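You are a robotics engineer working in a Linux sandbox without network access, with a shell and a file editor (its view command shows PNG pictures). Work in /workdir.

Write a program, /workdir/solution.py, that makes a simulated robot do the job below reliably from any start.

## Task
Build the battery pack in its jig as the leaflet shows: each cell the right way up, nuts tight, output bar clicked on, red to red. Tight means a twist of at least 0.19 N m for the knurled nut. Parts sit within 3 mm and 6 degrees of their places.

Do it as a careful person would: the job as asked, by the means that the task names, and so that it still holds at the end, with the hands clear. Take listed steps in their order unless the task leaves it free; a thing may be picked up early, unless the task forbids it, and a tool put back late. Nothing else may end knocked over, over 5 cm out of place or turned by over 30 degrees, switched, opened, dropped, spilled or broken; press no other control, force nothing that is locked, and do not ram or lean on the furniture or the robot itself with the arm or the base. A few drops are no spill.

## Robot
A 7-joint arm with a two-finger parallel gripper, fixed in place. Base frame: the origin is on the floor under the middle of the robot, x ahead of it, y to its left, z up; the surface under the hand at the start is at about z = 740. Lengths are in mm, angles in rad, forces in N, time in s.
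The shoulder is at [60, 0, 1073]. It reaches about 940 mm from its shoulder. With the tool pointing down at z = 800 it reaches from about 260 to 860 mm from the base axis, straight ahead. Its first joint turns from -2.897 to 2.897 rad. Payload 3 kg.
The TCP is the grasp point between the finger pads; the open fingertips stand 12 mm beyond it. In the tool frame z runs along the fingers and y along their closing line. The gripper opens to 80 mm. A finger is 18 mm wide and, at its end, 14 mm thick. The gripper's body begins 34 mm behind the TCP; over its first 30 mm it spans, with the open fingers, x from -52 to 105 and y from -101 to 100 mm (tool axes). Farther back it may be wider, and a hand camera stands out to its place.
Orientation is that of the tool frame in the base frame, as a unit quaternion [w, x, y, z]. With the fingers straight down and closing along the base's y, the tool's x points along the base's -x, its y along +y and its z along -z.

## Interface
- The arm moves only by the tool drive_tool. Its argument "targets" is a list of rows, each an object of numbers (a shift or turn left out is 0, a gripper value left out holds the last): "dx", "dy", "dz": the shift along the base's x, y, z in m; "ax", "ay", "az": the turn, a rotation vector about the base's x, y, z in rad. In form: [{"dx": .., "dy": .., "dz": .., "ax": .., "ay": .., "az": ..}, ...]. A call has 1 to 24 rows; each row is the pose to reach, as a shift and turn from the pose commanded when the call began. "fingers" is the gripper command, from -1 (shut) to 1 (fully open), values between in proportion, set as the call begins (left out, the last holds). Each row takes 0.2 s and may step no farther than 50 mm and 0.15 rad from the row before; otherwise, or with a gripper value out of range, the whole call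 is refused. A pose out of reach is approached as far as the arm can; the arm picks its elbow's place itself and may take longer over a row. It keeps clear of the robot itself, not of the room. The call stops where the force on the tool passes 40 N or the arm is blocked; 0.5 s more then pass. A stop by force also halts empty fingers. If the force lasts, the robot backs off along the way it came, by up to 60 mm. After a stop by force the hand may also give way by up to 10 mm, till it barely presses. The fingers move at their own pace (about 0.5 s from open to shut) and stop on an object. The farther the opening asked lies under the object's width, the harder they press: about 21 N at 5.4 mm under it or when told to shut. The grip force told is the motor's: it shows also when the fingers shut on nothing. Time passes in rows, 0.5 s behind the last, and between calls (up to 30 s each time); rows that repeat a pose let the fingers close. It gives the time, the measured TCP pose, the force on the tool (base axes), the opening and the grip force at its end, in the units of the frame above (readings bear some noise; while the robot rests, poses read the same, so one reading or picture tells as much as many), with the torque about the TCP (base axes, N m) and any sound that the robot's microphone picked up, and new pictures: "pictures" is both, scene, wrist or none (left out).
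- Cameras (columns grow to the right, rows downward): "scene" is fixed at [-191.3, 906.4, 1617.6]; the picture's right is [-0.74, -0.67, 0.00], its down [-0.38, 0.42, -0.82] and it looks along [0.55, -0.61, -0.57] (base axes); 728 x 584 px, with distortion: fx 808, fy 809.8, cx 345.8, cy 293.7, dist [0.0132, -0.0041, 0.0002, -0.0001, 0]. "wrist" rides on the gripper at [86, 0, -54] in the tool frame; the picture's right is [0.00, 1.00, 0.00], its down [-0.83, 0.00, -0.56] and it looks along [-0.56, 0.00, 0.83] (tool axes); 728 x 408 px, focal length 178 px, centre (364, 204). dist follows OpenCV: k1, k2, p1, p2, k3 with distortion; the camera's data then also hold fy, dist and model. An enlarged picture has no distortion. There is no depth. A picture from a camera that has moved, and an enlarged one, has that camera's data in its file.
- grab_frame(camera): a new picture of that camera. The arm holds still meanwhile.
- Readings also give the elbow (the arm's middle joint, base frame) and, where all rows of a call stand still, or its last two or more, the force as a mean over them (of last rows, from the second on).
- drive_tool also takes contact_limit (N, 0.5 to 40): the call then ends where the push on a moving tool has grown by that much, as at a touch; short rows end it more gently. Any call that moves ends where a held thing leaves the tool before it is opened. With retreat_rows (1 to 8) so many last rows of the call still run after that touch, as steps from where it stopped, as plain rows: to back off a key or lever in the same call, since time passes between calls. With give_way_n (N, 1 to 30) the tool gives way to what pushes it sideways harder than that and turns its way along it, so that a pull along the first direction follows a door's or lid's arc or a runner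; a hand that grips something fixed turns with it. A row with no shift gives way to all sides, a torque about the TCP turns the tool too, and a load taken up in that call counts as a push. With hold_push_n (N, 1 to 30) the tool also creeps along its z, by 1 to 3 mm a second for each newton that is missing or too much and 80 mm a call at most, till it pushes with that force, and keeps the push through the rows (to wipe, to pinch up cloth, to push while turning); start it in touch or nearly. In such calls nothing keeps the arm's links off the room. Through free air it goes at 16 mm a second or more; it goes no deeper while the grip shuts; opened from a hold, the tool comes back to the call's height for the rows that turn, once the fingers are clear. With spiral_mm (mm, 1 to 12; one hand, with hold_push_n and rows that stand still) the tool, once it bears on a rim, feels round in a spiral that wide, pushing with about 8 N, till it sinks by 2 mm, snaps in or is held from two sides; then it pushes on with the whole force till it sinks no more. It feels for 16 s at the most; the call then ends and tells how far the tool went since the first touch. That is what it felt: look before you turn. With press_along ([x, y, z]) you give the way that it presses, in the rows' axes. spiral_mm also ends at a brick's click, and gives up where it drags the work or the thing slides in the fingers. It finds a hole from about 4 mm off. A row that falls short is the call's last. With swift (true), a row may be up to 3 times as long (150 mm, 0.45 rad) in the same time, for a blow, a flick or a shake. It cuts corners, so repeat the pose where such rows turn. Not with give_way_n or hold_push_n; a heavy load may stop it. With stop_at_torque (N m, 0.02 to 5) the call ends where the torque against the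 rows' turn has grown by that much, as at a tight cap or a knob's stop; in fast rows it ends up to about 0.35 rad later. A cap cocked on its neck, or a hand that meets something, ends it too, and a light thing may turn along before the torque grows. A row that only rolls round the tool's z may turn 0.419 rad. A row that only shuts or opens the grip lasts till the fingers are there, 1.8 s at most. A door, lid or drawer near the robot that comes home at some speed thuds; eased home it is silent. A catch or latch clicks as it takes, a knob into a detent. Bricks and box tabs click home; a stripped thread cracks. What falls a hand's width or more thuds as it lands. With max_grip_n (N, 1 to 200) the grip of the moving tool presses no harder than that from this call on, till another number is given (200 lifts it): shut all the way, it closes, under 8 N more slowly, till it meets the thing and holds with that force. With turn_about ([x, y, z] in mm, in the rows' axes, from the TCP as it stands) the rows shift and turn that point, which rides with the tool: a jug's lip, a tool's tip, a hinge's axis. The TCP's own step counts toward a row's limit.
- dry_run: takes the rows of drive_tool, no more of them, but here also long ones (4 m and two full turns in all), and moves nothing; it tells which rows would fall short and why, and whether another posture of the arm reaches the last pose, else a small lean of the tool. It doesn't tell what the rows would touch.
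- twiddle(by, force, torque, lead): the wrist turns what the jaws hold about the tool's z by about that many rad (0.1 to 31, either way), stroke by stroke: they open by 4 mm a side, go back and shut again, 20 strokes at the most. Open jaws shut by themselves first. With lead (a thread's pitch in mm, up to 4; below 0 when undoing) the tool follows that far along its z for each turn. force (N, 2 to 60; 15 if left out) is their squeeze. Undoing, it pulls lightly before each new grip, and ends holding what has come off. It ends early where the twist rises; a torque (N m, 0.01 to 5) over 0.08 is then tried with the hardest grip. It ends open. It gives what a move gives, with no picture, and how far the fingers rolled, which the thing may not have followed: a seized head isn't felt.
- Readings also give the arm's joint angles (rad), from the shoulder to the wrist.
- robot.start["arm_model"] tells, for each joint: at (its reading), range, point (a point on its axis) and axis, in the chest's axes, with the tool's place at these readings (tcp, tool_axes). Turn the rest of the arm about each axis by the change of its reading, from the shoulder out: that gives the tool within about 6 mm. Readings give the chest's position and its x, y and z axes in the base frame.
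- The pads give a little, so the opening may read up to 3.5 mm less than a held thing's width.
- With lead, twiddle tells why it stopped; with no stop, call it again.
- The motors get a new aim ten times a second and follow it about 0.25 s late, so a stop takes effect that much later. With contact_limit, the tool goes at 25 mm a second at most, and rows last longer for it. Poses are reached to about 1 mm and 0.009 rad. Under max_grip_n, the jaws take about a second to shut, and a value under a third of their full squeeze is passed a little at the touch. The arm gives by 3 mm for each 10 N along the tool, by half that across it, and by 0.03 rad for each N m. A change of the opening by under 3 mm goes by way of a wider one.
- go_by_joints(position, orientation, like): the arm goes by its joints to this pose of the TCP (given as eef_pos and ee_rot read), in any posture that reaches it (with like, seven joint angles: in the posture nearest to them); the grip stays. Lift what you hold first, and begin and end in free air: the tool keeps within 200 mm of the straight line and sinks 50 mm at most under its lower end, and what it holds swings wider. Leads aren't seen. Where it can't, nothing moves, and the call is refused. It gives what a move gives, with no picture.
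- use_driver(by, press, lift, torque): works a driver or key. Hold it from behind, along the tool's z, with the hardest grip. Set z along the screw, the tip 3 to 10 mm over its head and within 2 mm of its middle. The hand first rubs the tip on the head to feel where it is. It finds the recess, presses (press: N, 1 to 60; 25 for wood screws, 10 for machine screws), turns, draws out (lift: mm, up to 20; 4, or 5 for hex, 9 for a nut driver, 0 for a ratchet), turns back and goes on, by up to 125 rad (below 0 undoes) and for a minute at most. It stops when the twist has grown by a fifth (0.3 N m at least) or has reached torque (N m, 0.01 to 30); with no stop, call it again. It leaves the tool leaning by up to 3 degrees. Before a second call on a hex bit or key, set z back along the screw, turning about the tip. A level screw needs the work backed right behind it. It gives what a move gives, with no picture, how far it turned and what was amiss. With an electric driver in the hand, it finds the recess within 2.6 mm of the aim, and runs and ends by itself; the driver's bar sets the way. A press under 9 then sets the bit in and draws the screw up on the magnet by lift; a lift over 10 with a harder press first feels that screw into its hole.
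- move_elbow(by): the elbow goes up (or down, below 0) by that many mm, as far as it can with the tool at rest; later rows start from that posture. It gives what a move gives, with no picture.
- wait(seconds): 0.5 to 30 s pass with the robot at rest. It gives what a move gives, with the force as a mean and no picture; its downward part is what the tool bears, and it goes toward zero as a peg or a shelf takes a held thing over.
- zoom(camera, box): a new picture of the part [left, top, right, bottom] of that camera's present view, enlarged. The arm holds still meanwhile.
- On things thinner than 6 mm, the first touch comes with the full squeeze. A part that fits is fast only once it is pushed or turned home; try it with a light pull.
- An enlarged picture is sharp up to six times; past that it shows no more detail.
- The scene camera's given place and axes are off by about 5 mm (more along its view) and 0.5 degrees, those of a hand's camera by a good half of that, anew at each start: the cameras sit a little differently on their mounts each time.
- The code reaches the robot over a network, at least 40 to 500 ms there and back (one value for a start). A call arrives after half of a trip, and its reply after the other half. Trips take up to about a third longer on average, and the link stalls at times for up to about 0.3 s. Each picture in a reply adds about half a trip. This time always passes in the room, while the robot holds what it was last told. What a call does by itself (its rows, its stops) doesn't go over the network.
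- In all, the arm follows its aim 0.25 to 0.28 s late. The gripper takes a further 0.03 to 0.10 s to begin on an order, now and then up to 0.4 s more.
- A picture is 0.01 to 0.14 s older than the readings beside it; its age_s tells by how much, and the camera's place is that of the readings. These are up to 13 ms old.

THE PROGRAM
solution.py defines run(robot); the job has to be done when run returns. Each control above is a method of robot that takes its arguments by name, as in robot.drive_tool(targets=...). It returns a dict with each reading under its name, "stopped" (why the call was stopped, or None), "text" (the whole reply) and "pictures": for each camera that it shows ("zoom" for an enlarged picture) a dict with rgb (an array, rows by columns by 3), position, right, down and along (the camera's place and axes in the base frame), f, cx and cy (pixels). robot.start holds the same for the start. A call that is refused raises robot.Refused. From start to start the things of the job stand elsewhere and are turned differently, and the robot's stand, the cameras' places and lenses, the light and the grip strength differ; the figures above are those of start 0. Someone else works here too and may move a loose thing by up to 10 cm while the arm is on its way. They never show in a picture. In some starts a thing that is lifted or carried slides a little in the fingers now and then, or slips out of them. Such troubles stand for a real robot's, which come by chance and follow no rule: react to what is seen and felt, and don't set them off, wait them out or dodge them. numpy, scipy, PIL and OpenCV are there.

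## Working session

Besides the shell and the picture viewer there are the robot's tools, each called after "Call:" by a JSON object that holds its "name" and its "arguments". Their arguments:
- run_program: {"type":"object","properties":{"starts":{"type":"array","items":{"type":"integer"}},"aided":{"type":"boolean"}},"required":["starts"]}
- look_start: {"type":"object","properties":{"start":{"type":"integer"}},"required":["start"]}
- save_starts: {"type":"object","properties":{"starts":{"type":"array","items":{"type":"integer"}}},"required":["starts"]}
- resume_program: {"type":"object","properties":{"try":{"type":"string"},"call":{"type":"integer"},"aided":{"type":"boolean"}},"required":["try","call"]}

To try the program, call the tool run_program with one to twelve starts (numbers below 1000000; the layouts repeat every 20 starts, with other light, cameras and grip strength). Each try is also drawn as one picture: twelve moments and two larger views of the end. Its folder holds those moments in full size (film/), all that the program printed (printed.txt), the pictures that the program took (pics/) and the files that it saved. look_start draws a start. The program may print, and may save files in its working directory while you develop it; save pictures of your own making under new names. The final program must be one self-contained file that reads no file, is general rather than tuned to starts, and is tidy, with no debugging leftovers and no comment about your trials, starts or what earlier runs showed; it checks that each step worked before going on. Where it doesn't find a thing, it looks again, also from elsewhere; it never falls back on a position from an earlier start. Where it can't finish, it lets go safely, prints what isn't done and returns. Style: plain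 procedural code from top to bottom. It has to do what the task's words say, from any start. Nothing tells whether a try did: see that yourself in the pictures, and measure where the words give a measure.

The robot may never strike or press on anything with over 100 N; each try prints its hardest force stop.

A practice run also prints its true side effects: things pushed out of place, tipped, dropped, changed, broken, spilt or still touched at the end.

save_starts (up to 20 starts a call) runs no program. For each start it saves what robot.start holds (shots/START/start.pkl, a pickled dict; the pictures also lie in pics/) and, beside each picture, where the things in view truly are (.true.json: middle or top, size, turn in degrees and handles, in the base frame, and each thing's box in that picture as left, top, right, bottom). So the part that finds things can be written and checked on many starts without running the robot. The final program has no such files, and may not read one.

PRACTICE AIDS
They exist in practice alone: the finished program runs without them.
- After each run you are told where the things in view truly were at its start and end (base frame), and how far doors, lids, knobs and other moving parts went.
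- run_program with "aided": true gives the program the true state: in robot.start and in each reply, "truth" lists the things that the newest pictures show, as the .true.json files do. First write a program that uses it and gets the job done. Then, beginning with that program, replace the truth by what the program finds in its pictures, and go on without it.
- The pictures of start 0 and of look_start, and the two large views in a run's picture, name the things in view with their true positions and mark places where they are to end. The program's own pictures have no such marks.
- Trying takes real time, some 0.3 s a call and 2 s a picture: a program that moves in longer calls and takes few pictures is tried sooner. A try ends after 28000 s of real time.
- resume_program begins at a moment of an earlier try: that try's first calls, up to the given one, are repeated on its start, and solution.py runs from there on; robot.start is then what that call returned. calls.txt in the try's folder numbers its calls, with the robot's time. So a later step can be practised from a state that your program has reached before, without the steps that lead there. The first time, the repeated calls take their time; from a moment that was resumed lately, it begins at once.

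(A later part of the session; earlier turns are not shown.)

```bash
cd /workdir; sed -n 500,1000p solution.py
```

```text
def edge_equations(view, kind, pose, reach, pivot):
    """For each visible edge sample: how it moves with the pose, how far off the picture's edge is and
    whether there is one. Also the picture's scale, and how many samples would show but for other things.
    """
    eye = view["pose"][:3, 3]
    samples = edges_seen(kind, mapped(inverse(pose), eye))
    points = mapped(pose, samples[:, :3])
    spots = pixels(view, points)
    due = framed(view, spots, 4) & unblocked(points, eye, [view["hand"]])
    visible = due & unblocked(points, eye, view["neighbours"])
    if visible.sum() < 6:
        return np.zeros((0, 6)), np.zeros(0), np.zeros(0, bool), 1.0, due.sum()
    points, spots = points[visible], spots[visible]
    along = unit(pixels(view, points + 0.1 * samples[visible, 3:6] @ pose[:3, :3].T) - spots)
    across = along[:, ::-1] * (-1, 1)
    scale = view["f"] / ((points - eye) @ view["pose"][:3, 2])
    room = max(2.0, reach * np.median(scale))
    steps = np.arange(-room - 1.5, room + 1.6, 0.5)
    lanes = spots[:, None] + across[:, None] * steps[:, None]
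    profile = sum(cv2.remap(view["smooth"], (lanes + along[:, None] * shift).astype(np.float32), None,
                            cv2.INTER_LINEAR, borderMode=cv2.BORDER_REPLICATE) for shift in (-1.5, 0, 1.5))
    slope = np.linalg.norm(profile[:, 2:] - profile[:, :-2], axis=2) / 3
    before, here, after, steps = slope[:, :-2], slope[:, 1:-1], slope[:, 2:], steps[2:-2]
    merit = np.minimum(here, 14) * ((here >= after) & (here > before)) * np.exp(-1.4 * (steps / room) ** 2)
    pick = np.arange(len(spots)), merit.argmax(1)
    bend = np.minimum(before[pick] - 2 * here[pick] + after[pick], -1e-6)
    offsets = steps[pick[1]] + np.clip(0.25 * (before[pick] - after[pick]) / bend, -0.5, 0.5)
    depthward = ((spots - view["centre"]) * across).sum(1) / view["f"]
    pull = np.c_[across, -depthward] @ view["pose"][:3, :3].T * scale[:, None]
    found = (merit[pick] > 0) & (here[pick] > 2.5)
    return np.c_[pull, np.cross(points - pivot, pull)], offsets, found, np.median(scale), due.sum()


def robust_step(rows, offsets, tolerance, stiffness, drift):
    """Least squares that discounts outliers, with a spring holding the answer near a prior."""
    step = np.zeros(len(drift))
    for loosen in (3, 2, 1.3, 1, 1):
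        weights = 1 / (1 + ((rows @ step - offsets) / (tolerance * loosen)) ** 2) / tolerance ** 2
        weighted = rows.T * weights / 8
        step = np.linalg.solve(weighted @ rows + stiffness, weighted @ offsets - stiffness @ drift)
    return step


def fit(views, kind, pose, leeway, axes=np.eye(3), search=4):
    """Fits the thing's edges to the pictures; gives the share of edges that agree, and the pose.

    leeway tells how far the answer is expected to lie from the given pose, along and about the axes,
    and search how far aside the edges are looked for.
    """
    both = np.kron(np.eye(2), axes)
    stiffness, drift = both @ np.diag(np.array(leeway, float) ** -2) @ both.T, np.zeros(6)
    for reach in np.geomspace(search, 0.5, 1 + round(2 * np.log2(2 * search))):
        pivot = mapped(pose, SHAPES[kind]["anchor"])
        parts = [edge_equations(view, kind, pose, reach, pivot) for view in views]
        rows, offsets, found = (np.concatenate([part[k] for part in parts]) for k in range(3))
        tolerance = np.concatenate([np.full(len(part[1]), max(0.5, reach * part[3] / 6)) for part in parts])
        step = robust_step(rows[found], offsets[found], tolerance[found], stiffness, drift)
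        pose, drift = nudged(pose, pivot, step[None])[0], drift + step
    agree = found & (abs(rows @ step - offsets) < 2.2 * tolerance)
    return agree.sum() / max(len(agree), 0.7 * sum(part[4] for part in parts), 30), pose


# ---------------------------------------------------------------- moving the arm

class Setback(Exception):
    """A step did not work out as planned."""


def note(rig, reply):
    w, x, y, z = reply["ee_rot"]
    rig.tool = frame(reply["eef_pos"], Rotation.from_quat([x, y, z, w]).as_rotvec())
    rig.gap = reply["finger_gap"]
    return reply


def attitude(pose):
    """Place, lean and heading of the hand, the heading unwound as the last joint has it."""
    lean, ahead = swing(-UP, pose[:3, 2]), bearing(pose[:3, 3])
    side = lean[:3, :3].T @ pose[:3, 0]
    heading = np.degrees(np.arctan2(-side[1], -side[0]))
    return np.r_[pose[:3, 3], turn_between(np.eye(4), lean), (heading - ahead + 135) % 360 - 135 + ahead]


def twist(pose):
    """The hand's heading from the arm's own, in degrees."""
    return attitude(pose)[6] - bearing(pose[:3, 3])


def wrist_of(pose):
    """Where the forearm ends when the hand has this pose."""
    along, flange = pose[:3, 2], mapped(pose, (0, 0, -207))
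    return flange + 88 * unit(SHOULDER - flange - along * ((SHOULDER - flange) @ along))


def reachable(pose):
    """Whether the arm gets there with its elbow up and its wrist joints off their ends."""
    along, wrist = pose[:3, 2], wrist_of(pose) - SHOULDER
    stretch, side = np.linalg.norm(wrist), unit(np.cross(UP, wrist))
    if not 255 < stretch < 712:
        return False
    dip = np.arccos((stretch ** 2 + 47600) / (786 * stretch)) + 0.21
    forearm = np.cos(dip) * unit(wrist) + np.sin(dip) * np.cross(side, unit(wrist))
    bend, aside = np.cross(forearm, along) @ side, abs(along @ side)
    return bend > 1.1 * aside - 0.15 and abs(twist(pose) - 45) < 151 - 50 * aside


def within_reach(pose):
    """The pose, drawn toward the robot or away from it as far as the arm needs."""
    inward = np.r_[unit(SHOULDER[:2] - pose[:2, 3]), 0] * np.sign(radius(pose[:3, 3]) - 500)
    shifted = (frame(inward * by) @ pose for by in range(0, 200, 5))
    return next(filter(reachable, shifted), pose)


def route(start, end, pace=45):
    """Poses that ease from start to end, at most pace apart."""
    origin, change = attitude(start), attitude(end) - attitude(start)
    if abs(change[6]) > 340:
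        change[6] -= np.sign(change[6]) * 360
    turn = np.linalg.norm(change[3:6]) + np.radians(abs(change[6]))
    count = int(np.ceil(1.5 * max(np.linalg.norm(change[:3]) / pace, turn / 0.14, 0.1)))
    shares = np.arange(1, count + 1) / count
    stages = origin + change * (shares ** 2 * (3 - 2 * shares))[:, None]
    return [frame(stage[:3], stage[3:6]) @ hand_pose((0, 0, 0), stage[6]) for stage in stages]


def rows_from(start, poses):
    steps = [np.r_[(pose[:3, 3] - start[:3, 3]) / 1000, turn_between(start, pose)] for pose in poses]
    return [dict(zip(("dx", "dy", "dz", "ax", "ay", "az"), step.tolist())) for step in steps]


def drive(rig, poses, **options):
    """Runs through the poses until something stops the arm; gives the last reply."""
    start = rig.tool
    for done in range(0, len(poses), 24):
        part = poses[done:done + 24]
        reply, start = note(rig, rig.robot.drive_tool(targets=rows_from(start, part), **options)), part[-1]
        if reply["stopped"]:
            break
    return reply


def check_hold(rig):
    if rig.held and abs(rig.gap - rig.held["width"]) > 3.5:
        kind, rig.held = rig.held["kind"], None
        raise Setback(f"the {kind} is not in the fingers")


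def move(rig, *waypoints, pace=45):
    poses = [rig.tool]
    for waypoint in waypoints:
        poses += route(poses[-1], waypoint, pace)
    reply = drive(rig, poses[1:] + poses[-1:])
    check_hold(rig)
    if reply["stopped"] or np.linalg.norm(rig.tool[:3, 3] - poses[-1][:3, 3]) > 12:
        raise Setback(f"the arm did not get there: {reply['stopped'] or 'out of reach'}")


def settle(rig, pose, tolerance):
    """Takes out what is left of the error after a move."""
    probes = load(rig) if rig.held else ring(25, 0, count=4)[:, :3]
    for _ in range(6):
        errors = mapped(rig.tool, probes) - mapped(pose, probes)
        if np.linalg.norm(errors * (1, 1, 0.35), axis=1).max() < tolerance:
            return
        move(rig, pose)


def feel(rig, pose, limit, pace=2.0):
    """Creeps to the pose, but no farther than to a touch of `limit` newtons."""
    count = int(np.linalg.norm(pose[:3, 3] - rig.tool[:3, 3]) / pace) + 1
    step = np.r_[pose[:3, 3] - rig.tool[:3, 3], turn_between(rig.tool, pose)]
    poses = nudged(rig.tool, rig.tool[:3, 3], np.outer(np.r_[1:count + 1, count] / count, step))
    reply = drive(rig, list(poses), contact_limit=limit)
    check_hold(rig)
    return reply


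def set_fingers(rig, opening):
    drive(rig, [rig.tool] * 4, fingers=float(np.clip(opening / 40 - 1, -1, 1)))


def load(rig):
    """The corners of the held thing in the hand's frame."""
    if not rig.held:
        return np.zeros((0, 3))
    return mapped(rig.held["grip"], SHAPES[rig.held["kind"]]["corners"])


def aloft(rig, pose, least=160):
    """The pose, raised until the hand and a thing held in it pass over all the work."""
    lowest = mapped(pose, np.vstack([hand_corners(80), load(rig)]))[:, 2].min()
    return raised(pose, max(0, rig.table + 125 - lowest, rig.table + least - pose[2, 3]))


def travel(rig, pose):
    """Goes up, across and down to the pose."""
    move(rig, within_reach(aloft(rig, rig.tool)), within_reach(aloft(rig, pose)), pose)


def unwind(rig, pose):
    """Goes to a pose in free air with the elbow upright."""
    x, y, z, w = Rotation.from_matrix(pose[:3, :3]).as_quat().tolist()
    posture = [float(np.radians(bearing(pose[:3, 3]))), 0.3, 0, 1.55, 0, 0.9, 0]
    move(rig, within_reach(aloft(rig, rig.tool)), within_reach(aloft(rig, rig.tool, 250)))
    try:
        note(rig, rig.robot.go_by_joints(position=pose[:3, 3].tolist(), orientation=[w, x, y, z], like=posture))
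    except rig.robot.Refused:
        move(rig, pose)


# ---------------------------------------------------------------- looking

def snap(rig, box):
    picture = rig.robot.zoom(camera="wrist", box=[int(side) for side in box])["pictures"]["zoom"]
    if rig.gain is None:
        rig.gain = np.float32(PALETTE["table"][0] / np.median(picture["rgb"].reshape(-1, 3), axis=0))
    view = make_view(picture, camera_pose(picture) @ rig.mount, rig.gain)
    view["hand"] = (rig.tool, [block(rectangle(*half[:2], *middle[:2]), middle[2] - half[2], middle[2] + half[2])
                               for middle, half in hand_boxes(rig.gap)[:7]])
    return view


def snap_at(rig, kind, pose, margin):
    """An enlarged picture that holds the thing and a margin round it."""
    lens = {"pose": rig.tool @ rig.lens, "f": rig.focal, "centre": np.array([364, 204])}
    corners = mapped(pose, SHAPES[kind]["corners"])
    spots = pixels(lens, corners)
    room = margin * rig.focal / np.linalg.norm(corners.mean(0) - lens["pose"][:3, 3])
    half = lens["centre"] * np.clip(((np.ptp(spots, axis=0) / 2 + room) / lens["centre"]).max(), 0.18, 1)
    middle = np.clip((spots.min(0) + spots.max(0)) / 2, half, 2 * lens["centre"] - half)
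    return snap(rig, np.r_[middle - half, middle + half].round())


def besides(rig, thing):
    return [other for other in rig.things if other is not thing]


def refit(rig, views, thing, pose, leeway, **options):
    """Fits a thing to the views from a first pose, leaving out what fingers and neighbours hide."""
    near = [(other["pose"], [solid for solid in SHAPES[other["kind"]]["solids"] if solid["opaque"]])
            for other in besides(rig, thing) if apart(other["pose"], pose) < 170]
    for view in views:
        view["neighbours"] = near
    return fit(views, thing["kind"], pose, leeway, **options)


def levelled(kind, pose, axis=UP):
    pivot = mapped(pose, SHAPES[kind]["anchor"])
    return frame(pivot) @ swing(pose[:3, 2], axis) @ frame(-pivot) @ pose


def end_for_end(kind):
    """The half turn that swaps the ends of the output bar, or top and foot of another thing."""
    return spin(180) if kind == "output bar" else frame((0, 0, SHAPES[kind]["height"])) @ spin(180, (1, 0, 0))


def ends_swapped(views, kind, pose):
    """Whether the red end of a cell or of the output bar is not the one that the pose says."""
    if kind not in RED_ENDS:
        return False
    ends = placed(np.array([pose, pose @ end_for_end(kind)]), RED_ENDS[kind][:, :3])
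    heights = ends[..., 2].mean(1)
    here, there = np.where(heights < heights.max() - 45, 0.25, share_of(views, "red", ends))
    return there > here


def variants(kind, pose):
    """Poses that are easily taken for this one in pictures from afar."""
    if SHAPES[kind]["span"] > 45:
        rolled = [pose @ frame((0, 0, 10)) @ spin(roll, (1, 0, 0)) @ frame((0, 0, -10)) for roll in range(45, 360, 45)]
        return [pose @ frame((x, 0, 0)) for x in (0, 27, -27)] + rolled * (kind == "output bar")
    level, pivot = levelled(kind, pose), mapped(pose, SHAPES[kind]["anchor"])
    tilts = [ring(0, 0, count=1), ring(0.35, 0, count=6), ring(0.7, 0, count=8)]
    tilts = np.vstack(tilts + [ring(np.pi / 2, 0, count=30)] * (kind == "nut"))[:, :3]
    bases = [level] + [pose] * int(pose[2, 2] < 0.4 and kind != "nut")
    turned = [other for base in bases for other in nudged(base, pivot, np.c_[0 * tilts, tilts])]
    return [pose] + [level @ end_for_end(kind)] * (kind == "nut") + turned


def best_fit(rig, views, thing, pose):
    """The best fit from a pose and its variants; one that is all but upright or flat is taken to be so."""
    kind, leeway = thing["kind"], [6, 6, 6, 0.3, 0.3, 0.3]
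    fits = [refit(rig, views, thing, pose, leeway)]
    for start in variants(kind, pose):
        if max(fits, key=first)[0] < 0.86:
            start = climb(views, kind, start, [4, 4, 4, 0.02, 0.02, 0.05])[1]
            fits.append(refit(rig, views, thing, start, leeway))
    best = max(fits, key=lambda found: found[0] + 0.3 * likeness(views, kind, found[1][None])[0])
    for axis in (UP, unit(best[1][:3, 2] * (1, 1, 0))):
        if angle(best[1][:3, 2], axis) < 14:
            level = refit(rig, views, thing, levelled(kind, best[1], axis), [2, 2, 2, 0.002, 0.002, 0.1])
            best = level if level[0] > best[0] - 0.03 else best
    return best


def pin_down(rig, views, thing):
    """Finds a loose thing's full pose near where it is thought to be; tells whether it is there."""
    kind = thing["kind"]
    agreement, pose = best_fit(rig, views, thing, thing["pose"])
    if ends_swapped(views, kind, pose):
        agreement, pose = best_fit(rig, views, thing, pose @ end_for_end(kind))
    thing["pose"] = pose
    return agreement > 0.55 and likeness(views, kind, pose[None])[0] > 0.3 and plausible(rig, thing, 0.3)


def circle_jig(rig, jig):
    """Close pictures of the jig from all round."""
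    views, ahead = [], bearing(jig["pose"][:3, 3])
    for heading, lean, distance in ((0, -25, 200), (-90, 0, 165), (0, 22, 185), (90, 0, 165), (180, -22, 180)):
        travel(rig, within_reach(hand_pose(jig["pose"][:3, 3], ahead + heading, lean) @ frame((0, 0, -distance))))
        views.append(snap_at(rig, "jig", jig["pose"], 5))
    return views


def calibrate(rig, jig, views):
    """Works out from views of the jig both its pose and how the camera sits on the hand."""
    leeway = np.array([10, 10, 10, 0.002, 0.002, 0.1, 3, 3, 3, 0.006, 0.006, 0.006])
    drift = np.zeros(12)
    for rough in (True, False, False):
        pivot, equations = jig["pose"][:3, 3], []
        for view in views:
            pose = climb([view], "jig", jig["pose"], [4, 4, 2, 0, 0, 0.03])[1] if rough else jig["pose"]
            agreement, pose = refit(rig, [view], jig, pose, [4, 4, 4, 0.01, 0.01, 0.05])
            rows, offsets, found, *_ = edge_equations(view, "jig", pose, 0.5, pivot)
            shift = np.r_[mapped(pose @ inverse(jig["pose"]), pivot) - pivot, turn_between(jig["pose"], pose)]
            pull, axes = rows[:, :3], view["pose"][:3, :3]
            lever = rows[:, 3:] + np.cross(pivot - view["pose"][:3, 3], pull)
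            if agreement > 0.6:
                equations.append(np.c_[rows, -pull @ axes, -lever @ axes, offsets + rows @ shift][found])
        if len(equations) < 5:
            raise Setback("the jig was not seen well enough")
        equations = np.vstack(equations)
        step = robust_step(equations[:, :12], equations[:, 12], 0.7, np.diag(leeway ** -2), drift)
        drift, correction = drift + step, frame(step[6:9], step[9:])
        jig["pose"], rig.mount = nudged(jig["pose"], pivot, step[None, :6])[0], rig.mount @ correction
        for view in views:
            view["pose"] = view["pose"] @ correction
    rig.table = jig["pose"][2, 3]


def overview(rig, attempt):
    """Pictures of the whole table, taken from somewhat other places at each attempt."""
    aside, views = (0, 9, -9)[attempt % 3], []
    for distance, degrees in ((500, -24), (640, -25), (640, 8), (640, 40), (500, 38), (480, 7)):
        pose = hand_pose(polar(distance, degrees + aside, 1080), degrees + aside, -12)
        if views:
            move(rig, pose)
        else:
            unwind(rig, pose)
            set_fingers(rig, 80)
        views.append(snap(rig, (121, 0, 607, 272)))
    return views


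def map_table(rig, views):
    """Notes the outline of the table top, where it is not bare, and where the wooden board lies."""
    grid = np.moveaxis(np.mgrid[100:1200:5, -800:900:5, 0:1], 0, -1) + (0, 0, rig.table)
    bare = cv2.medianBlur(np.uint8(share_of(views, "table", grid) > 0.5), 3)
    labels = cv2.connectedComponents(cv2.morphologyEx(bare, cv2.MORPH_OPEN, np.ones((9, 9))))[1]
    if not labels.any():
        raise Setback("the table is not to be seen")
    rig.area = ConvexHull(grid[labels == np.bincount(labels[labels > 0]).argmax()][:, 0, :2]).equations
    rig.covered = grid[bare == 0][:, 0]
    wood = cv2.medianBlur(np.uint8(share_of(views, "wood", grid + 6 * UP) > 0.4), 5)
    rig.board = grid[wood > 0][:, 0] + 6 * UP


def find_leaflet(rig, views):
    """Finds the leaflet behind the jig by its white margin against the table."""
    patches = [("white", line((7, -205, 12), (7, 205, 12), 16)), ("table", line((-14, -205, 0), (-14, 205, 0), 16)),
               ("white", np.vstack([line((5, y, 9), (50, y, 88), 6) for y in (-200, 200)])),
               ("table", np.vstack([line((5, y, 0), (60, y, 0), 6) for y in (-228, 228)]))]
    x, y, heading = np.mgrid[100:450:12, -250:251:20, -0.5:0.51:0.06].reshape(3, -1)
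    origin = rig.jig["pose"][:3, 3]
    poses = nudged(frame(origin), origin, np.c_[x, y, np.zeros((len(x), 3)), heading])
    scores = np.prod([share_of(views, colour, placed(poses, patch[:, :3])) for colour, patch in patches], axis=0)
    leaflet = {"kind": "leaflet", "fixed": False}
    fits = [refit(rig, views, leaflet, pose, [10, 15, 0.1, 1e-3, 1e-3, 0.05], search=16)
            for pose in poses[np.argsort(-scores)[:5]]]
    agreement, leaflet["pose"] = max(fits, key=first)
    if agreement > 0.45:
        rig.things.append(leaflet)


def lying(kind, degrees, height, axis=None):
    """The thing tipped over by so many degrees, its lowest point at that height."""
    corners = SHAPES[kind]["corners"]
    length, width, _ = np.ptp(corners, axis=0)
    pose = spin(degrees, np.eye(3)[int(length < width + 1)] if axis is None else axis)
    return raised(pose, height - mapped(pose, corners)[:, 2].min())


def middle_of(thing):
    return mapped(thing["pose"], SHAPES[thing["kind"]]["middle"])


def cloud_of(things):
    clouds = [mapped(thing["pose"], SHAPES[thing["kind"]]["cloud"]) for thing in things]
    return np.vstack([np.zeros((0, 3)), *clouds])


def plausible(rig, thing, overlap=0.0):
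    """Whether a thing can be there: not a picture on the leaflet, and not within another thing.

    It may sit partly in the rack or the pack, and with the share `overlap` in a loose thing.
    """
    middle = middle_of(thing)
    body = 0.7 * cloud_of([thing]) + 0.3 * middle
    for other in besides(rig, thing):
        back = inverse(other["pose"])
        x, y, _ = mapped(back, middle)
        if other["kind"] == "leaflet" and x > 0 and abs(y) < 225:
            return False
        points = np.insert(mapped(back, body), 3, 1, axis=1)
        inside = [(points @ solid["planes"].T).max(1) < 0 for solid in SHAPES[other["kind"]]["solids"]]
        if np.any(inside, axis=0).mean() > (0.3 if other["fixed"] or other["kind"] == "rack" else overlap):
            return False
    return body[:, 2].min() > rig.table - 5


def candidates(rig, views, kind, rests, wobble):
    """Things of a kind that the views may show resting in the given ways, each with its merit."""
    hints = [hint for degrees, height in rests
             for hint in hunt(views, kind, lying(kind, degrees, rig.table + height), rig.area, 10)]
    spread, finds = SHAPES[kind]["span"] / 25 + 1.5, []
    for _, pose in sorted(hints, key=first, reverse=True):
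        thing = {"kind": kind, "pose": pose, "fixed": False}
        if len(finds) < 6 + len(rests) and plausible(rig, thing):
            score, pose = climb(views, kind, pose, [spread, spread, 4, wobble, wobble, 0.1])
            leeway = [2 * spread, 2 * spread, 3, 0.01 + wobble, 0.01 + wobble, 0.05]
            agreement, thing["pose"] = refit(rig, views, thing, pose, leeway, search=2 * spread)
            doubt = min(angle(thing["pose"][:3, 2], UP), 90) / 700
            doubt += sum(apart(pose, spot) < 25 for spot in rig.doubted) / 10
            finds.append((min(agreement, score + 0.25) + score / 2 - doubt, thing))
    return finds


def survey(rig, views):
    """Finds all that is not yet in the jig: first as it usually stands, then as it may have fallen."""
    map_table(rig, views)
    find_leaflet(rig, views)
    finds = {kind: [] for kind, *_ in INVENTORY}
    for level, (kind, count, usual, tips) in product(range(3), INVENTORY):
        missing = count - sum(thing["kind"] == kind for thing in rig.things)
        rests = [(0, usual)], product(tips, (1, 14)), product(tips, range(28, 110, 15))
        finds[kind] += candidates(rig, views, kind, list(rests[level]), 0.12 * (level > 0)) if missing > 0 else []
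        for merit, thing in sorted(finds[kind], key=first, reverse=True):
            if missing > 0 and merit > (1.05, 0.97, 0.75)[level] and plausible(rig, thing):
                rig.things.append(dict(thing))
                missing -= 1


def two_views(rig, thing):
    """Close pictures of a thing from its left and its right."""
    middle, views = middle_of(thing), []
    distance = np.clip(radius(middle) + 30, 400, 810)
    for side in sorted((-1, 1), key=lambda side: side * (bearing(middle) - bearing(rig.tool[:3, 3]))):
        ahead = bearing(middle) + side * np.degrees(45 / distance)
        lean = np.clip((distance - 740) / 4.5, 0, 16)
        pose = hand_pose(polar(distance, ahead, rig.table + 250), ahead, lean)
        travel(rig, within_reach(pose @ spin(side * 25)))
        views.append(snap_at(rig, thing["kind"], thing["pose"], 60))
    return views


def inspect(rig, thing):
    """Makes sure of a thing's pose; gives the views that show it."""
    views = two_views(rig, thing)
    if not pin_down(rig, views, thing):
        rig.doubted.append(thing["pose"])
        raise Setback(f"the {thing['kind']} is not where it was seen")
    return views


# ---------------------------------------------------------------- choosing where the hand goes

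ALL_ROUND, ACROSS, ALONG = range(0, 360, 15), (0, 180), (90, 270)
CELL_GRIPS = [(21, frame((0, 0, 58)), ALL_ROUND, (7.2, 10), 0), (21, frame((0, 0, 12)), ACROSS, (7.2, 10), 15),
              (70, frame((0, 0, 35), (np.pi / 2, 0, 0)), ACROSS, (6, 10), 30)]
BAR_GRIPS = [(11.8, frame((0, 0, 16)), ALL_ROUND, (6, 8), 0), (64, frame((0, 0, 3)), ACROSS, (3, 9.5), 8)]

# Ways to hold each part: the width, the spot between the pads, the headings, how far the TCP may
# stay behind that spot, and how much the grip is disliked.
GRIPS = {
    "plus cell": CELL_GRIPS, "minus cell": CELL_GRIPS, "red bus bar": BAR_GRIPS, "black bus bar": BAR_GRIPS,
    "blue bus bar": BAR_GRIPS + [(64, frame((x, 0, 3)), ACROSS, (3,), 8) for x in (16, -16)],
    "upper holder": [(72, frame((x, 0, 9)), ACROSS, (9,), abs(x) / 20) for x in (0, 20, -20, 40, -40)]
    + [(34, frame((x, 0, 7)), ACROSS, (9,), abs(x) / 2 - 32) for x in (72, -72, 86, -86)]
    + [(56, frame((0, 0, 17)), ALONG, (8.8,), 3)],
    "lid": [(72, frame((x, 0, 2.5)), ACROSS, (7.5, 10.2), abs(x) / 20) for x in (0, 20, -20, 40, -40)]
    + [(34, frame((x, 0, 2.5)), ACROSS, (7.5, 10.2), abs(x) / 2 - 31) for x in (72, -72, 86, -86)],
    "nut": [(24.8, frame((0, 0, 9.5)), ALL_ROUND, (5.5, 8.5, 10.5), 0)],
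    "output bar": [(26, frame((x, 0, 12)), ACROSS, (7,), abs(x) / 8) for x in (0, 25, -25)]
    + [(17, frame((0, 0, 31.5)), ALONG, (2, 4.5), 8)]}
LEANS = np.array([0, 10, -10, 20, -20, 30, -30, 37, -37, 45, -45])
AMPLE = 7


def clearance(pose, opening, cloud):
    """How near the hand comes to the points on its way straight down to the pose."""
    corners = mapped(pose, hand_corners(opening))
```

```bash
cd /workdir; sed -n 1000,1478p solution.py
```

```text
    corners = mapped(pose, hand_corners(opening))
    cloud = cloud[((cloud > corners.min(0) - AMPLE) & (cloud < corners.max(0) + AMPLE)).all(1)]
    local, up, room = mapped(inverse(pose), cloud), pose[2, :3], AMPLE
    for middle, half in hand_boxes(opening):
        for rise in (0, 7, 15, 25, 40, 60, 85):
            room = (abs(local - rise * up - middle) - half).max(1).min(initial=room)
    return room


def arm_is_clear(rig, hand, opening, cloud):
    """Whether the hand stays off the table, and the wrist well above it and the points."""
    wrist = wrist_of(hand)
    below = cloud[np.linalg.norm(cloud[:, :2] - wrist[:2], axis=1) < 110]
    return (mapped(hand, hand_corners(opening))[:, 2].min() > rig.table + 0.2
            and wrist[2] > below[:, 2].max(initial=rig.table) + 75)


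def best_option(rig, options, close, around):
    """Of options (dislike, hand pose, opening, ...), the best that reaches and is clear, or None.

    The hand must miss the table and the points `close`, and keep as far as it can from those `around`.
    """
    best, top = None, -np.inf
    for option in sorted(options, key=first):
        dislike, hand, opening = option[:3]
        if AMPLE - dislike <= top:
            break
        if (reachable(hand) and arm_is_clear(rig, hand, opening, around) and reachable(aloft(rig, hand))
                and clearance(hand, opening, close) > 0.2):
            room = clearance(hand, opening, around)
            if room > 1.2 and room - dislike > top:
                best, top = option, room - dislike
    return best


def awkwardness(hand):
    lean, roll = angle(hand[:3, 2], -UP), abs(90 - angle(hand[:3, 1], UP))
    return 0.04 * lean + 0.08 * roll + abs(twist(hand) - 45) / 200


def squared(thing):
    """The pose of a round thing, spun so that its y axis is level and, if it stands, across the arm."""
    pose = thing["pose"].copy()
    if SHAPES[thing["kind"]]["repeat"] == 0:
        axis = pose[:3, 2]
        toward = axis if abs(axis[2]) < 0.995 else pose[:3, 3] - SHOULDER
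        ahead = unit(np.cross(np.cross(UP, toward), axis))
        pose[:3, :2] = np.c_[ahead, np.cross(axis, ahead)]
    return pose


def plan_grasp(rig, thing, goals=(), ignored=()):
    """Gives the hand's pose in the thing's frame, the opening to come with and the width to hold; or None."""
    thing["pose"], options = squared(thing), []
    for width, spot, headings, distances, dislike in GRIPS[thing["kind"]]:
        for heading, distance in product(headings, distances):
            over = thing["pose"] @ spot @ hand_pose((0, 0, 0), heading)
            plumb = np.degrees(np.arctan2(over[2, 0], -over[2, 2]))
            for pitch in [0, *(plumb + LEANS)]:
                grasp = spot @ hand_pose((0, 0, 0), heading, pitch) @ frame((0, 0, -distance))
                hand = thing["pose"] @ grasp
                failures = sum(apart(hand, tried) < 9 and abs(hand[:3, 1] @ tried[:3, 1]) > 0.9 for tried in rig.failed)
                if angle(hand[:3, 2], -UP) < 52 and failures < 2:
                    regrip = len(goals) == 1 and not reachable(goals[0] @ grasp)
                    camera_in_way = thing["pose"][2, 2] < -0.5 and hand[2, 0] > 0
                    cost = (dislike + 0.25 * angle(grasp[:3, 2], -UP) + awkwardness(hand)
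                            + 4 * failures + 5 * regrip + 2 * camera_in_way + (distance - distances[0]) / 2)
                    options += [(cost, hand, min(80, width + 12), width), (cost + 2, hand, min(80, width + 7), width)]
    others = [other for other in besides(rig, thing) if other["kind"] not in ignored or other["fixed"]]
    best = best_option(rig, options, np.vstack([cloud_of([thing]), rig.board]), cloud_of(others))
    return best and (inverse(thing["pose"]) @ best[1], best[2], best[3])


def plan_place(rig, goals, steepest):
    """Of the poses that the held thing may take, the lowest and most upright that suits the hand, or None."""
    hands, opening = [goal @ inverse(rig.held["grip"]) for goal in goals], min(80, rig.held["width"] + 7)
    options = [((angle(goal[:3, 2], UP) / 13) ** 2 + 0.25 * goal[2, 3] + awkwardness(hand), hand, opening, goal)
               for hand, goal in zip(hands, goals) if angle(hand[:3, 2], -UP) < steepest]
    best = best_option(rig, options, rig.board, cloud_of(rig.things))
    return best[3] if best else None


def free_spots(rig):
    """Spots on the bare table, well clear of everything and within easy reach, the best first."""
    spots = np.array([polar(distance, degrees, rig.table)
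                      for distance in range(400, 700, 25) for degrees in range(-45, 52, 3)])
    taken = cKDTree(np.vstack([cloud_of(rig.things), rig.covered])[:, :2])
    room = taken.query(spots[:, :2])[0] - SHAPES[rig.held["kind"]]["span"]
    return spots[np.argsort(np.linalg.norm(spots - rig.tool[:3, 3], axis=1) / 30 - np.minimum(room, 50))]


def easy_to_take(held, pose):
    """Whether the held thing, once put down so, can be taken in a better grip."""
    top = pose[:3, 2]
    if top[2] < 0.7:
        return reachable(hand_pose(pose[:3, 3] + 60 * top, np.degrees(np.arctan2(top[1], top[0])), -45))
    if SHAPES[held["kind"]]["repeat"] == 360 and angle(held["grip"][:3, 2], -UP) < 25:
        return reachable(pose @ inverse(held["grip"]) @ spin(180))
    return True


def plan_put_down(rig):
    """A pose for the held thing just over the bare table, as upright as the grip allows."""
    kind, spots = rig.held["kind"], free_spots(rig)
    closing = unit(rig.held["grip"][1, :3] * (1, 1, 0))
    tips = (0, 90, -90) if "cell" in kind else range(-120, 121, 10)
    rests = [lying(kind, tip, height, closing) for tip in tips for height in (3, 20)]
    goals = [frame(spot) @ spin(heading) @ rest
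             for spot, heading, rest in product(spots[:24:4], range(0, 360, 30), rests)]
    for choice in ([goal for goal in goals if easy_to_take(rig.held, goal)], goals):
        goal = plan_place(rig, choice, 62)
        if goal is not None:
            return goal
    goal = spin(bearing(spots[0]) - bearing(rig.tool[:3, 3])) @ rig.tool @ rig.held["grip"]
    goal[:2, 3] = spots[0, :2]
    return raised(goal, rig.table + 5 - mapped(goal, SHAPES[kind]["corners"])[:, 2].min())


def plan_nudge(rig, thing):
    """Gives a pose where the shut fingers are about to bear on the thing, and a shift into the open; or None."""
    cloud, middle, around = cloud_of([thing]), middle_of(thing), cloud_of(besides(rig, thing))
    cloud = cloud[np.argsort(-cloud[:, 2])]
    tops, options = cloud[np.unique(np.round(cloud[:, :2] / 8), axis=0, return_index=True)[1]], []
    for point, (lean, heading) in product(tops, [(0, 0), (0, 90), (15, 0), (28, 180), (37, 180)]):
        hand = hand_pose(point, bearing(point), lean) @ spin(heading)
        tips = mapped(hand, hand_corners(0)[:16])
        hand[:3, 3] += point + 3 * UP - tips[tips[:, 2] < tips[:, 2].min() + 0.5].mean(0)
        options.append((np.linalg.norm(point - middle) / 8 + awkwardness(hand), hand, 0))
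    best, taken = best_option(rig, options, cloud, around), cKDTree(np.vstack([around, rig.board]))
    shifts = ring(50, 0, count=12)[:, :3]
    costs = [abs(radius(middle + shift) - 550) / 8 + 50 * (not within(rig.area, (middle + 2 * shift)[None])[0])
             + sum(20 * np.mean(taken.query(cloud + share * shift)[0] < 12) for share in (0.3, 1)) for shift in shifts]
    return best and (best[1], shifts[np.argmin(costs)])


# ---------------------------------------------------------------- handling the parts

def look_in_hand(rig):
    """Measures how the held thing sits in the fingers now; tells whether it could."""
    thing, axes = rig.held, rig.tool[:3, :3]
    pose = rig.tool @ thing["grip"]
    view = snap_at(rig, thing["kind"], pose, 10)
    leeway = np.array([1.5, 0.7, 0.8, 0.015, 0.03, 0.03])
    agreement, found = refit(rig, [view], thing, pose, leeway, axes=axes)
    for spread in (2, 5, 9):
        if agreement < 0.8:
            other = climb([view], thing["kind"], pose, spread * np.array([1, 0.05, 1, 0.002, 0.03, 0.015]), axes)
            for _ in range(2):
                other = refit(rig, [view], thing, other[1], leeway * (3, 1, 5, 1, 4, 3), axes=axes)
            if other[0] > agreement + 0.03:
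                agreement, found = other
    if agreement > 0.45:
        thing["grip"] = inverse(rig.tool) @ found
    return agreement > 0.45


def pick(rig, thing, views, plan):
    """Takes a thing as planned, after a last look at it, and lifts it a little."""
    kind = thing["kind"]
    if not plan:
        raise Setback(f"the hand cannot get at the {kind}")
    grasp, opening, width = plan
    rig.failed.append(thing["pose"] @ grasp)
    hover = raised(thing["pose"] @ grasp, 40)
    travel(rig, hover)
    settle(rig, hover, 1.5)
    view, leeway = snap_at(rig, kind, thing["pose"], 15), [1, 1, 1, 0.02, 0.02, 0.02]
    agreement, pose = refit(rig, [view], thing, thing["pose"], leeway)
    if agreement < 0.5 or apart(pose, thing["pose"]) > 3:
        raise Setback(f"the {kind} is no longer where it was")
    thing["pose"] = refit(rig, [*views, view], thing, thing["pose"], leeway)[1]
    target = thing["pose"] @ grasp
    set_fingers(rig, opening)
    settle(rig, raised(target, 40), 1.5)
    if feel(rig, raised(target, 2), 5, pace=5)["stopped"]:
        raise Setback(f"something is in the way at the {kind}")
    settle(rig, target, 0.8)
    set_fingers(rig, 0)
    miss = (inverse(rig.tool) @ target)[:3, 3] * (1, 0, 1)
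    thing.update(grip=frame(miss) @ inverse(grasp), width=width)
    rig.held, rig.things = thing, besides(rig, thing)
    check_hold(rig)
    if feel(rig, raised(rig.tool, 25), 20, pace=5)["stopped"]:
        release(rig)
        raise Setback(f"the {kind} is stuck")
    rig.failed.pop()


def release(rig):
    """Opens the fingers where they are and draws them up."""
    thing, rig.held = rig.held, None
    thing["pose"] = rig.tool @ thing["grip"]
    rig.things.append(thing)
    set_fingers(rig, thing["width"] + 7)
    feel(rig, raised(rig.tool, 25), 10, pace=5)


def put_down(rig):
    """Sets the held thing on the bare table, and upright if the grip allows."""
    move(rig, within_reach(aloft(rig, rig.tool)))
    look_in_hand(rig)
    goal = plan_put_down(rig)
    travel(rig, aloft(rig, goal @ inverse(rig.held["grip"])))
    look_in_hand(rig)
    target = goal @ inverse(rig.held["grip"])
    move(rig, raised(target, 25))
    feel(rig, raised(target, -9), 4, pace=3)
    release(rig)


def height_over(rig, goal):
    return (rig.tool @ rig.held["grip"])[2, 3] - goal[2, 3]


def clicked_home(rig, reply):
    """Whether the held part has snapped on: by the sound, or else by a light pull."""
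    return "snap" in reply["text"] or bool(feel(rig, raised(rig.tool, 4), 4, pace=1)["stopped"])


def insert(rig, goal, depth, push, slack):
    """Lowers the held thing onto its seat, which begins `depth` above the goal, and lets it go."""
    kind = rig.held["kind"]
    for attempt in range(4):
        travel(rig, aloft(rig, goal @ inverse(rig.held["grip"])))
        if not look_in_hand(rig) or angle(rig.held["grip"][:3, 2], -UP) > 40:
            raise Setback(f"the {kind} does not sit well in the fingers")
        target, force = goal @ inverse(rig.held["grip"]), push + 2 * attempt
        settle(rig, aloft(rig, target), 1.5)
        reply = feel(rig, raised(target, depth + 4), 5, pace=5)
        if not reply["stopped"]:
            settle(rig, raised(target, depth + 3), 0.5)
            reply = feel(rig, raised(target, -6), force)
        if slack < height_over(rig, goal) < depth + 2:
            reply = drive(rig, [rig.tool] * 4, hold_push_n=force + 2, spiral_mm=3, press_along=[0, 0, -1])
            check_hold(rig)
        if height_over(rig, goal) < slack and (kind != "output bar" or clicked_home(rig, reply)):
            release(rig)
            return
        feel(rig, raised(rig.tool, depth + 5), 15, pace=4)
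    raise Setback(f"the {kind} does not go onto its seat")


def look_back(rig, thing):
    """Measures where a thing just let go of has come to rest; tells whether it was seen."""
    move(rig, aloft(rig, rig.tool))
    set_fingers(rig, 80)
    view = snap_at(rig, thing["kind"], thing["pose"], 25)
    agreement, pose = refit(rig, [view], thing, thing["pose"], [0.5, 0.5, 2, 0.02, 0.02, 0.02])
    if agreement > 0.55:
        thing["pose"] = pose
    return agreement > 0.55 and not ends_swapped([view], thing["kind"], pose)


def seated(thing, goals, slack):
    corners = SHAPES[thing["kind"]]["corners"]
    errors = mapped(thing["pose"], corners) - placed(goals, corners)
    level = abs(errors[..., 2]).max(1) < slack + 0.5
    centred = np.linalg.norm(errors[..., :2], axis=2).max(1) < 3 + 1.5 * (len(goals) > 2)
    return (level & centred).any()


def loose(rig, *kinds):
    """The things of these kinds that are not yet in their places, those near the robot first."""
    things = [thing for thing in rig.things if thing["kind"] in kinds and not thing["fixed"]]
    return sorted(things, key=lambda thing: radius(middle_of(thing)))


def clear_way(rig, thing):
    """Moves aside a loose part that keeps the hand from getting at the thing; tells whether there was one."""
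    plan = plan_grasp(rig, thing, ignored=GRIPS)
    if plan:
        hand, others = thing["pose"] @ plan[0], [other for other in loose(rig, *GRIPS) if other is not thing]
        other = min(others, key=lambda other: clearance(hand, plan[1], cloud_of([other])))
        pick(rig, other, inspect(rig, other), plan_grasp(rig, other))
        put_down(rig)
    return bool(plan)


def nudge(rig, thing):
    """Slides a thing that the fingers cannot get round a little way into the open."""
    plan = plan_nudge(rig, thing)
    if not plan:
        rig.doubted.append(thing["pose"])
        return
    hand, shift = plan
    set_fingers(rig, 0)
    travel(rig, raised(hand, 25))
    if feel(rig, raised(hand, -10), 3, pace=3)["stopped"]:
        drive(rig, [raised(rig.tool, -2.5)] * 2)
        feel(rig, frame(shift) @ rig.tool, 15, pace=4)
    else:
        rig.doubted.append(thing["pose"])
    feel(rig, raised(rig.tool, 25), 15, pace=5)


def recover(rig, attempt, kind, seat):
    """Frees the hand and looks anew: at the seat, onto which a lost part may have fallen, and at the table."""
    if rig.held:
        put_down(rig)
    rig.things = [thing for thing in rig.things if thing["fixed"]]
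    guess = {"kind": kind, "pose": seat, "fixed": False}
    if pin_down(rig, two_views(rig, guess), guess):
        rig.things.append(guess)
    survey(rig, overview(rig, attempt))


def install(rig, kind, seat, depth, push, slack):
    """Brings a part of that kind to its seat, given in the jig's frame; gives the part.

    One that is found lying on the seat is set down anew, unless it is a nut, which may be on the thread.
    """
    goals = rig.jig["pose"] @ [frame(seat) @ spin(turn) for turn in range(0, 360, SHAPES[kind]["repeat"] or 15)]
    rig.failed, rig.doubted, lost, set_down = [], [], False, kind == "nut"
    for attempt in range(16):
        try:
            if lost:
                recover(rig, attempt, kind, goals[0])
            lost = False
            if not loose(rig, kind):
                raise Setback(f"no {kind} is to be seen")
            thing = min(loose(rig, kind), key=lambda thing: min(apart(thing["pose"], goals[0]), 90))
            views = inspect(rig, thing)
            plan = plan_grasp(rig, thing, goals)
            if not seated(thing, goals, slack) or plan and not set_down:
                if not plan and clear_way(rig, thing):
                    continue
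                if not plan:
                    nudge(rig, thing)
                pick(rig, thing, views, plan)
                goal, set_down = plan_place(rig, goals, 33), False
                if goal is None:
                    put_down(rig)
                    continue
                insert(rig, goal, depth, push, slack)
                set_down = True
                if not look_back(rig, thing) or not seated(thing, goals, slack):
                    continue
            thing["fixed"] = True
            return thing
        except (Setback, rig.robot.Refused) as setback:
            print(f"Trying again: {setback}.")
            lost = True
    raise Setback(f"the {kind} could not be put in")


def measure_nut(rig, nut):
    """Finds how high the nut sits on its stud; gives the room between it and the lid."""
    view = snap_at(rig, "nut", nut["pose"], 12)
    fits = [refit(rig, [view], nut, raised(nut["pose"], rise), [0.3, 0.3, 3, 0.01, 0.01, 0.01]) for rise in (0, -3, 3)]
    agreement, pose = max(fits, key=first)
    if agreement < 0.5:
        raise Setback("the nut is not seen on its stud")
    nut["pose"] = raised(nut["pose"], pose[2, 3] - nut["pose"][2, 3])
    return nut["pose"][2, 3] - rig.table - LID_TOP


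def twiddle(rig, nut, turn, squeeze, torque):
    """Turns the nut between the open fingers down by at most `turn` rad; tells whether it came tight."""
    top = mapped(nut["pose"], [0, 0, 15])
    settle(rig, hand_pose(top, attitude(rig.tool)[6]), 0.6)
    reply = note(rig, rig.robot.twiddle(by=float(min(turn, 31)), force=squeeze, torque=float(torque), lead=1))
    nut["pose"] = raised(nut["pose"], rig.tool[2, 3] - top[2])
    reason = reply["stopped"] or ""
    figures = re.findall(r"([\d.]+) N m", reason)
    return "torque asked" in reason or bool(figures) and float(figures[-1]) >= TIGHT + 0.02


def screw(rig, nut, proofs):
    """Runs the nut down to just over the lid, and on until it has stood the twist `proofs` times.

    The twist asked for lies well over the least one, and is eased toward it if the fingers keep slipping.
    """
    top = mapped(nut["pose"], [0, 0, 15])
    hand, stood = hand_pose(top, bearing(top) + 45), 0
    travel(rig, raised(hand, 25))
    set_fingers(rig, 37)
    settle(rig, raised(hand, 25), 1.0)
    if feel(rig, hand, 5, pace=4)["stopped"]:
        raise Setback("something is in the way at the nut")
    for attempt in range(14):
        room = measure_nut(rig, nut)
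        down = room < (2 if stood else 1.2)
        if down and stood >= proofs:
            feel(rig, raised(rig.tool, 25), 10, pace=5)
            unwind(rig, raised(hand, 160))
            return
        turn, squeeze = (10, 60) if down else ((room - 0.5) * 2 * np.pi, 15)
        tight = twiddle(rig, nut, turn, squeeze, TIGHT + np.clip(0.19 - 0.02 * attempt, 0.04, 0.11))
        stood += tight and room < 2.5
    raise Setback("the nut does not come tight")


def fasten(rig, stud, proofs):
    """Puts a nut on the stud unless one is on it, and screws it down."""
    seat = (stud, 0, LID_TOP + 3)
    for attempt in range(3):
        nut = rig.nuts.get(stud) or install(rig, "nut", seat, depth=11, push=8, slack=5.5)
        nut["pose"] = rig.jig["pose"] @ frame((stud, 0, nut["pose"][2, 3] - rig.table))
        try:
            screw(rig, nut, proofs)
            rig.nuts[stud] = nut
            return
        except Setback as setback:
            print(f"Trying again: {setback}.")
            nut["fixed"], rig.nuts[stud] = False, None
            recover(rig, attempt, "nut", nut["pose"])
    raise Setback("a nut could not be screwed on")


# ---------------------------------------------------------------- the job

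def find_jig(rig):
    """Finds the jig, sets the camera right by it, and then finds all the rest."""
    for attempt in range(3):
        try:
            views = overview(rig, attempt)
            map_table(rig, views)
            hints = hunt(views, "jig", frame((0, 0, rig.table)), rig.area, 3)
            score, pose = max((climb(views, "jig", pose, [6, 6, 0, 0, 0, 0.1]) for _, pose in hints),
                              key=first, default=(0, None))
            if score < 0.55:
                raise Setback("the jig is not to be seen")
            rig.jig = {"kind": "jig", "pose": pose, "fixed": True}
            rig.things = [rig.jig]
            calibrate(rig, rig.jig, views + circle_jig(rig, rig.jig))
            survey(rig, views)
            return
        except Setback as setback:
            print(f"Trying again: {setback}.")
    raise Setback("the jig was not found")


def build(rig, steps):
    """Does the leaflet's steps, taking each off the list once it is checked."""
    find_jig(rig)
    for kind, holes in (("plus cell", HOLES[0:2] + HOLES[4:6]), ("minus cell", HOLES[2:4] + HOLES[6:8])):
        for x, y in holes:
            install(rig, kind, (x, y, 10), depth=17, push=10, slack=2)
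        steps.pop(0)
    install(rig, "upper holder", (0, 0, 66), depth=40, push=10, slack=2)
    steps.pop(0)
    for colour, x in zip(("black", "blue", "red"), PINS):
        install(rig, f"{colour} bus bar", (x, 0, 80), depth=5, push=6, slack=1.5)
    steps.pop(0)
    install(rig, "lid", (0, 0, LID_TOP - 5), depth=21, push=10, slack=2)
    steps.pop(0)
    for stud, proofs in zip(STUDS * 2, (0, 2, 2, 1)):
        fasten(rig, stud, proofs)
    steps.pop(0)
    install(rig, "output bar", (0, 0, 92), depth=16, push=14, slack=1.5)
    steps.pop(0)


def clear_hand(rig):
    """Puts down what is held and lifts the hand away from the work."""
    for _ in range(3):
        try:
            if rig.held:
                put_down(rig)
            move(rig, within_reach(aloft(rig, rig.tool)), within_reach(aloft(rig, rig.tool, 260)))
            return
        except (Setback, rig.robot.Refused) as setback:
            print(f"The hand is not clear yet: {setback}.")


def run(robot):
    rig = SimpleNamespace(robot=robot, table=740.0, mount=np.eye(4), gain=None,
                          things=[], held=None, nuts={}, failed=[], doubted=[])
    note(rig, robot.start)
    picture = robot.start["pictures"]["wrist"]
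    rig.lens, rig.focal = inverse(rig.tool) @ camera_pose(picture), picture["f"]
    steps = ["the plus-up cells", "the minus-up cells", "the upper holder", "the bus bars", "the lid",
             "the nuts", "the output bar"]
    try:
        build(rig, steps)
        print("The battery pack is built.")
    except Exception as trouble:
        print(f"Stopped: {trouble}. Not done: {', '.join(steps)}.")
    clear_hand(rig)
```

```bash
cd /workdir; wc -l runs/030_start102/calls.txt; grep -n -i "twiddle\|stop_at_torque" runs/030_start102/calls.txt | cut -c1-330 | tail -60; ls runs/030_start102/pics | tail -12
```

```text
642 runs/030_start102/calls.txt
513:513 988.9 s twiddle
517:517 1053.0 s twiddle
525:525 1087.5 s twiddle
563:563 1210.8 s twiddle
569:569 1285.9 s twiddle
575:575 1321.4 s twiddle
579:579 1353.2 s twiddle
582:582 1366.4 s twiddle
593:593 1392.4 s twiddle
595:595 1404.7 s twiddle
606:606 1430.0 s twiddle
667_zoom.json
667_zoom.png
672_zoom.json
672_zoom.png
674_zoom.json
674_zoom.png
677_zoom.json
677_zoom.png
687_zoom.json
687_zoom.png
701_zoom.json
701_zoom.png
```

```bash
cd /workdir; sed -n 505,642p runs/030_start102/calls.txt | awk '{printf "%s|", $0} END{print ""}' | sed 's/drive_tool/d/g'; ls runs/030_start102/pics | tail -50 | tr '\n' ' '
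```

```text
505 917.1 s d|506 918.1 s d|507 920.3 s d|508 920.4 s zoom|509 921.5 s d|510 922.5 s d|511 923.6 s d|512 924.6 s d|513 988.9 s twiddle|514 988.9 s zoom|515 990.1 s d|516 991.1 s d|517 1053.0 s twiddle|518 1053.1 s zoom|519 1054.2 s d|520 1055.2 s d|521 1056.2 s d|522 1057.2 s d|523 1058.2 s d|524 1059.2 s d|525 1087.5 s twiddle|526 1087.6 s zoom|527 1089.8 s d|528 1091.4 s d|529 1094.2 s go_by_joints|530 1099.2 s d|531 1099.3 s zoom|532 1102.4 s d|533 1102.5 s zoom|534 1106.0 s d|535 1106.0 s zoom|536 1107.6 s d|537 1110.0 s d|538 1111.0 s d|539 1112.0 s d|540 1113.6 s d|541 1115.6 s d|542 1121.1 s d|543 1121.2 s zoom|544 1122.3 s d|545 1124.5 s d|546 1125.5 s d|547 1126.5 s d|548 1127.5 s d|549 1128.5 s d|550 1129.5 s d|551 1130.5 s d|552 1132.6 s d|553 1134.2 s d|554 1136.2 s d|555 1137.2 s d|556 1139.0 s d|557 1139.1 s zoom|558 1140.8 s d|559 1142.4 s d|560 1144.4 s d|561 1144.5 s zoom|562 1145.7 s d|563 1210.8 s twiddle|564 1210.9 s zoom|565 1212.0 s d|566 1213.0 s d|567 1214.0 s d|568 1215.0 s d|569 1285.9 s twiddle|570 1286.0 s zoom|571 1287.1 s d|572 1288.1 s d|573 1289.1 s d|574 1290.1 s d|575 1321.4 s twiddle|576 1321.5 s zoom|577 1322.6 s d|578 1323.6 s d|579 1353.2 s twiddle|580 1353.3 s zoom|581 1354.4 s d|582 1366.4 s twiddle|583 1366.5 s zoom|584 1368.6 s d|585 1370.2 s d|586 1371.7 s go_by_joints|587 1374.3 s d|588 1375.7 s d|589 1376.7 s d|590 1378.9 s d|591 1379.0 s zoom|592 1380.1 s d|593 1392.4 s twiddle|594 1392.5 s zoom|595 1404.7 s twiddle|596 1404.8 s zoom|597 1407.0 s d|598 1408.6 s d|599 1409.5 s go_by_joints|600 1412.1 s d|601 1413.5 s d|602 1414.5 s d|603 1416.7 s d|604 1416.8 s zoom|605 1418.0 s d|606 1430.0 s twiddle|607 1430.1 s zoom|608 1432.3 s d|609 1433.9 s d|610 1434.9 s go_by_joints|611 1439.7 s d|612 1439.8 s zoom|613 1442.7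 s d|614 1442.8 s zoom|615 1447.7 s d|616 1448.7 s d|617 1448.8 s zoom|618 1450.3 s d|619 1452.7 s d|620 1453.7 s d|621 1454.8 s d|622 1455.8 s d|623 1456.8 s d|624 1458.4 s d|625 1460.3 s d|626 1463.8 s d|627 1463.9 s zoom|628 1465.0 s d|629 1467.2 s d|630 1468.2 s d|631 1469.2 s d|632 1470.2 s d|633 1471.2 s d|634 1472.2 s d|635 1473.2 s d|636 1476.8 s d|637 1478.3 s d|638 1480.3 s d|639 1481.4 s d|640 1483.2 s d|641 1483.2 s zoom|642 1485.2 s d|
561_zoom.json 561_zoom.png 568_zoom.json 568_zoom.png 573_zoom.json 573_zoom.png 581_zoom.json 581_zoom.png 586_zoom.json 586_zoom.png 588_zoom.json 588_zoom.png 590_zoom.json 590_zoom.png 599_zoom.json 599_zoom.png 613_zoom.json 613_zoom.png 617_zoom.json 617_zoom.png 621_zoom.json 621_zoom.png 628_zoom.json 628_zoom.png 634_zoom.json 634_zoom.png 638_zoom.json 638_zoom.png 642_zoom.json 642_zoom.png 650_zoom.json 650_zoom.png 653_zoom.json 653_zoom.png 655_zoom.json 655_zoom.png 663_zoom.json 663_zoom.png 667_zoom.json 667_zoom.png 672_zoom.json 672_zoom.png 674_zoom.json 674_zoom.png 677_zoom.json 677_zoom.png 687_zoom.json 687_zoom.png 701_zoom.json 701_zoom.png 
```

```bash
cd /workdir; python3 - <<'E'
from PIL import Image, ImageDraw
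import glob,os
fs=sorted(glob.glob('runs/030_start102/pics/*_zoom.png'))[-16:]
W,H=364,204
im=Image.new('RGB',(W*4,H*4))
for i,f in enumerate(fs):
    p=Image.open(f).convert('RGB').resize((W,H))
    ImageDraw.Draw(p).text((4,4),os.path.basename(f),fill=(255,0,255))
    im.paste(p,((i%4)*W,(i//4)*H))
im.save('/tmp/m102.png')
E
```

```text
(no output)
```

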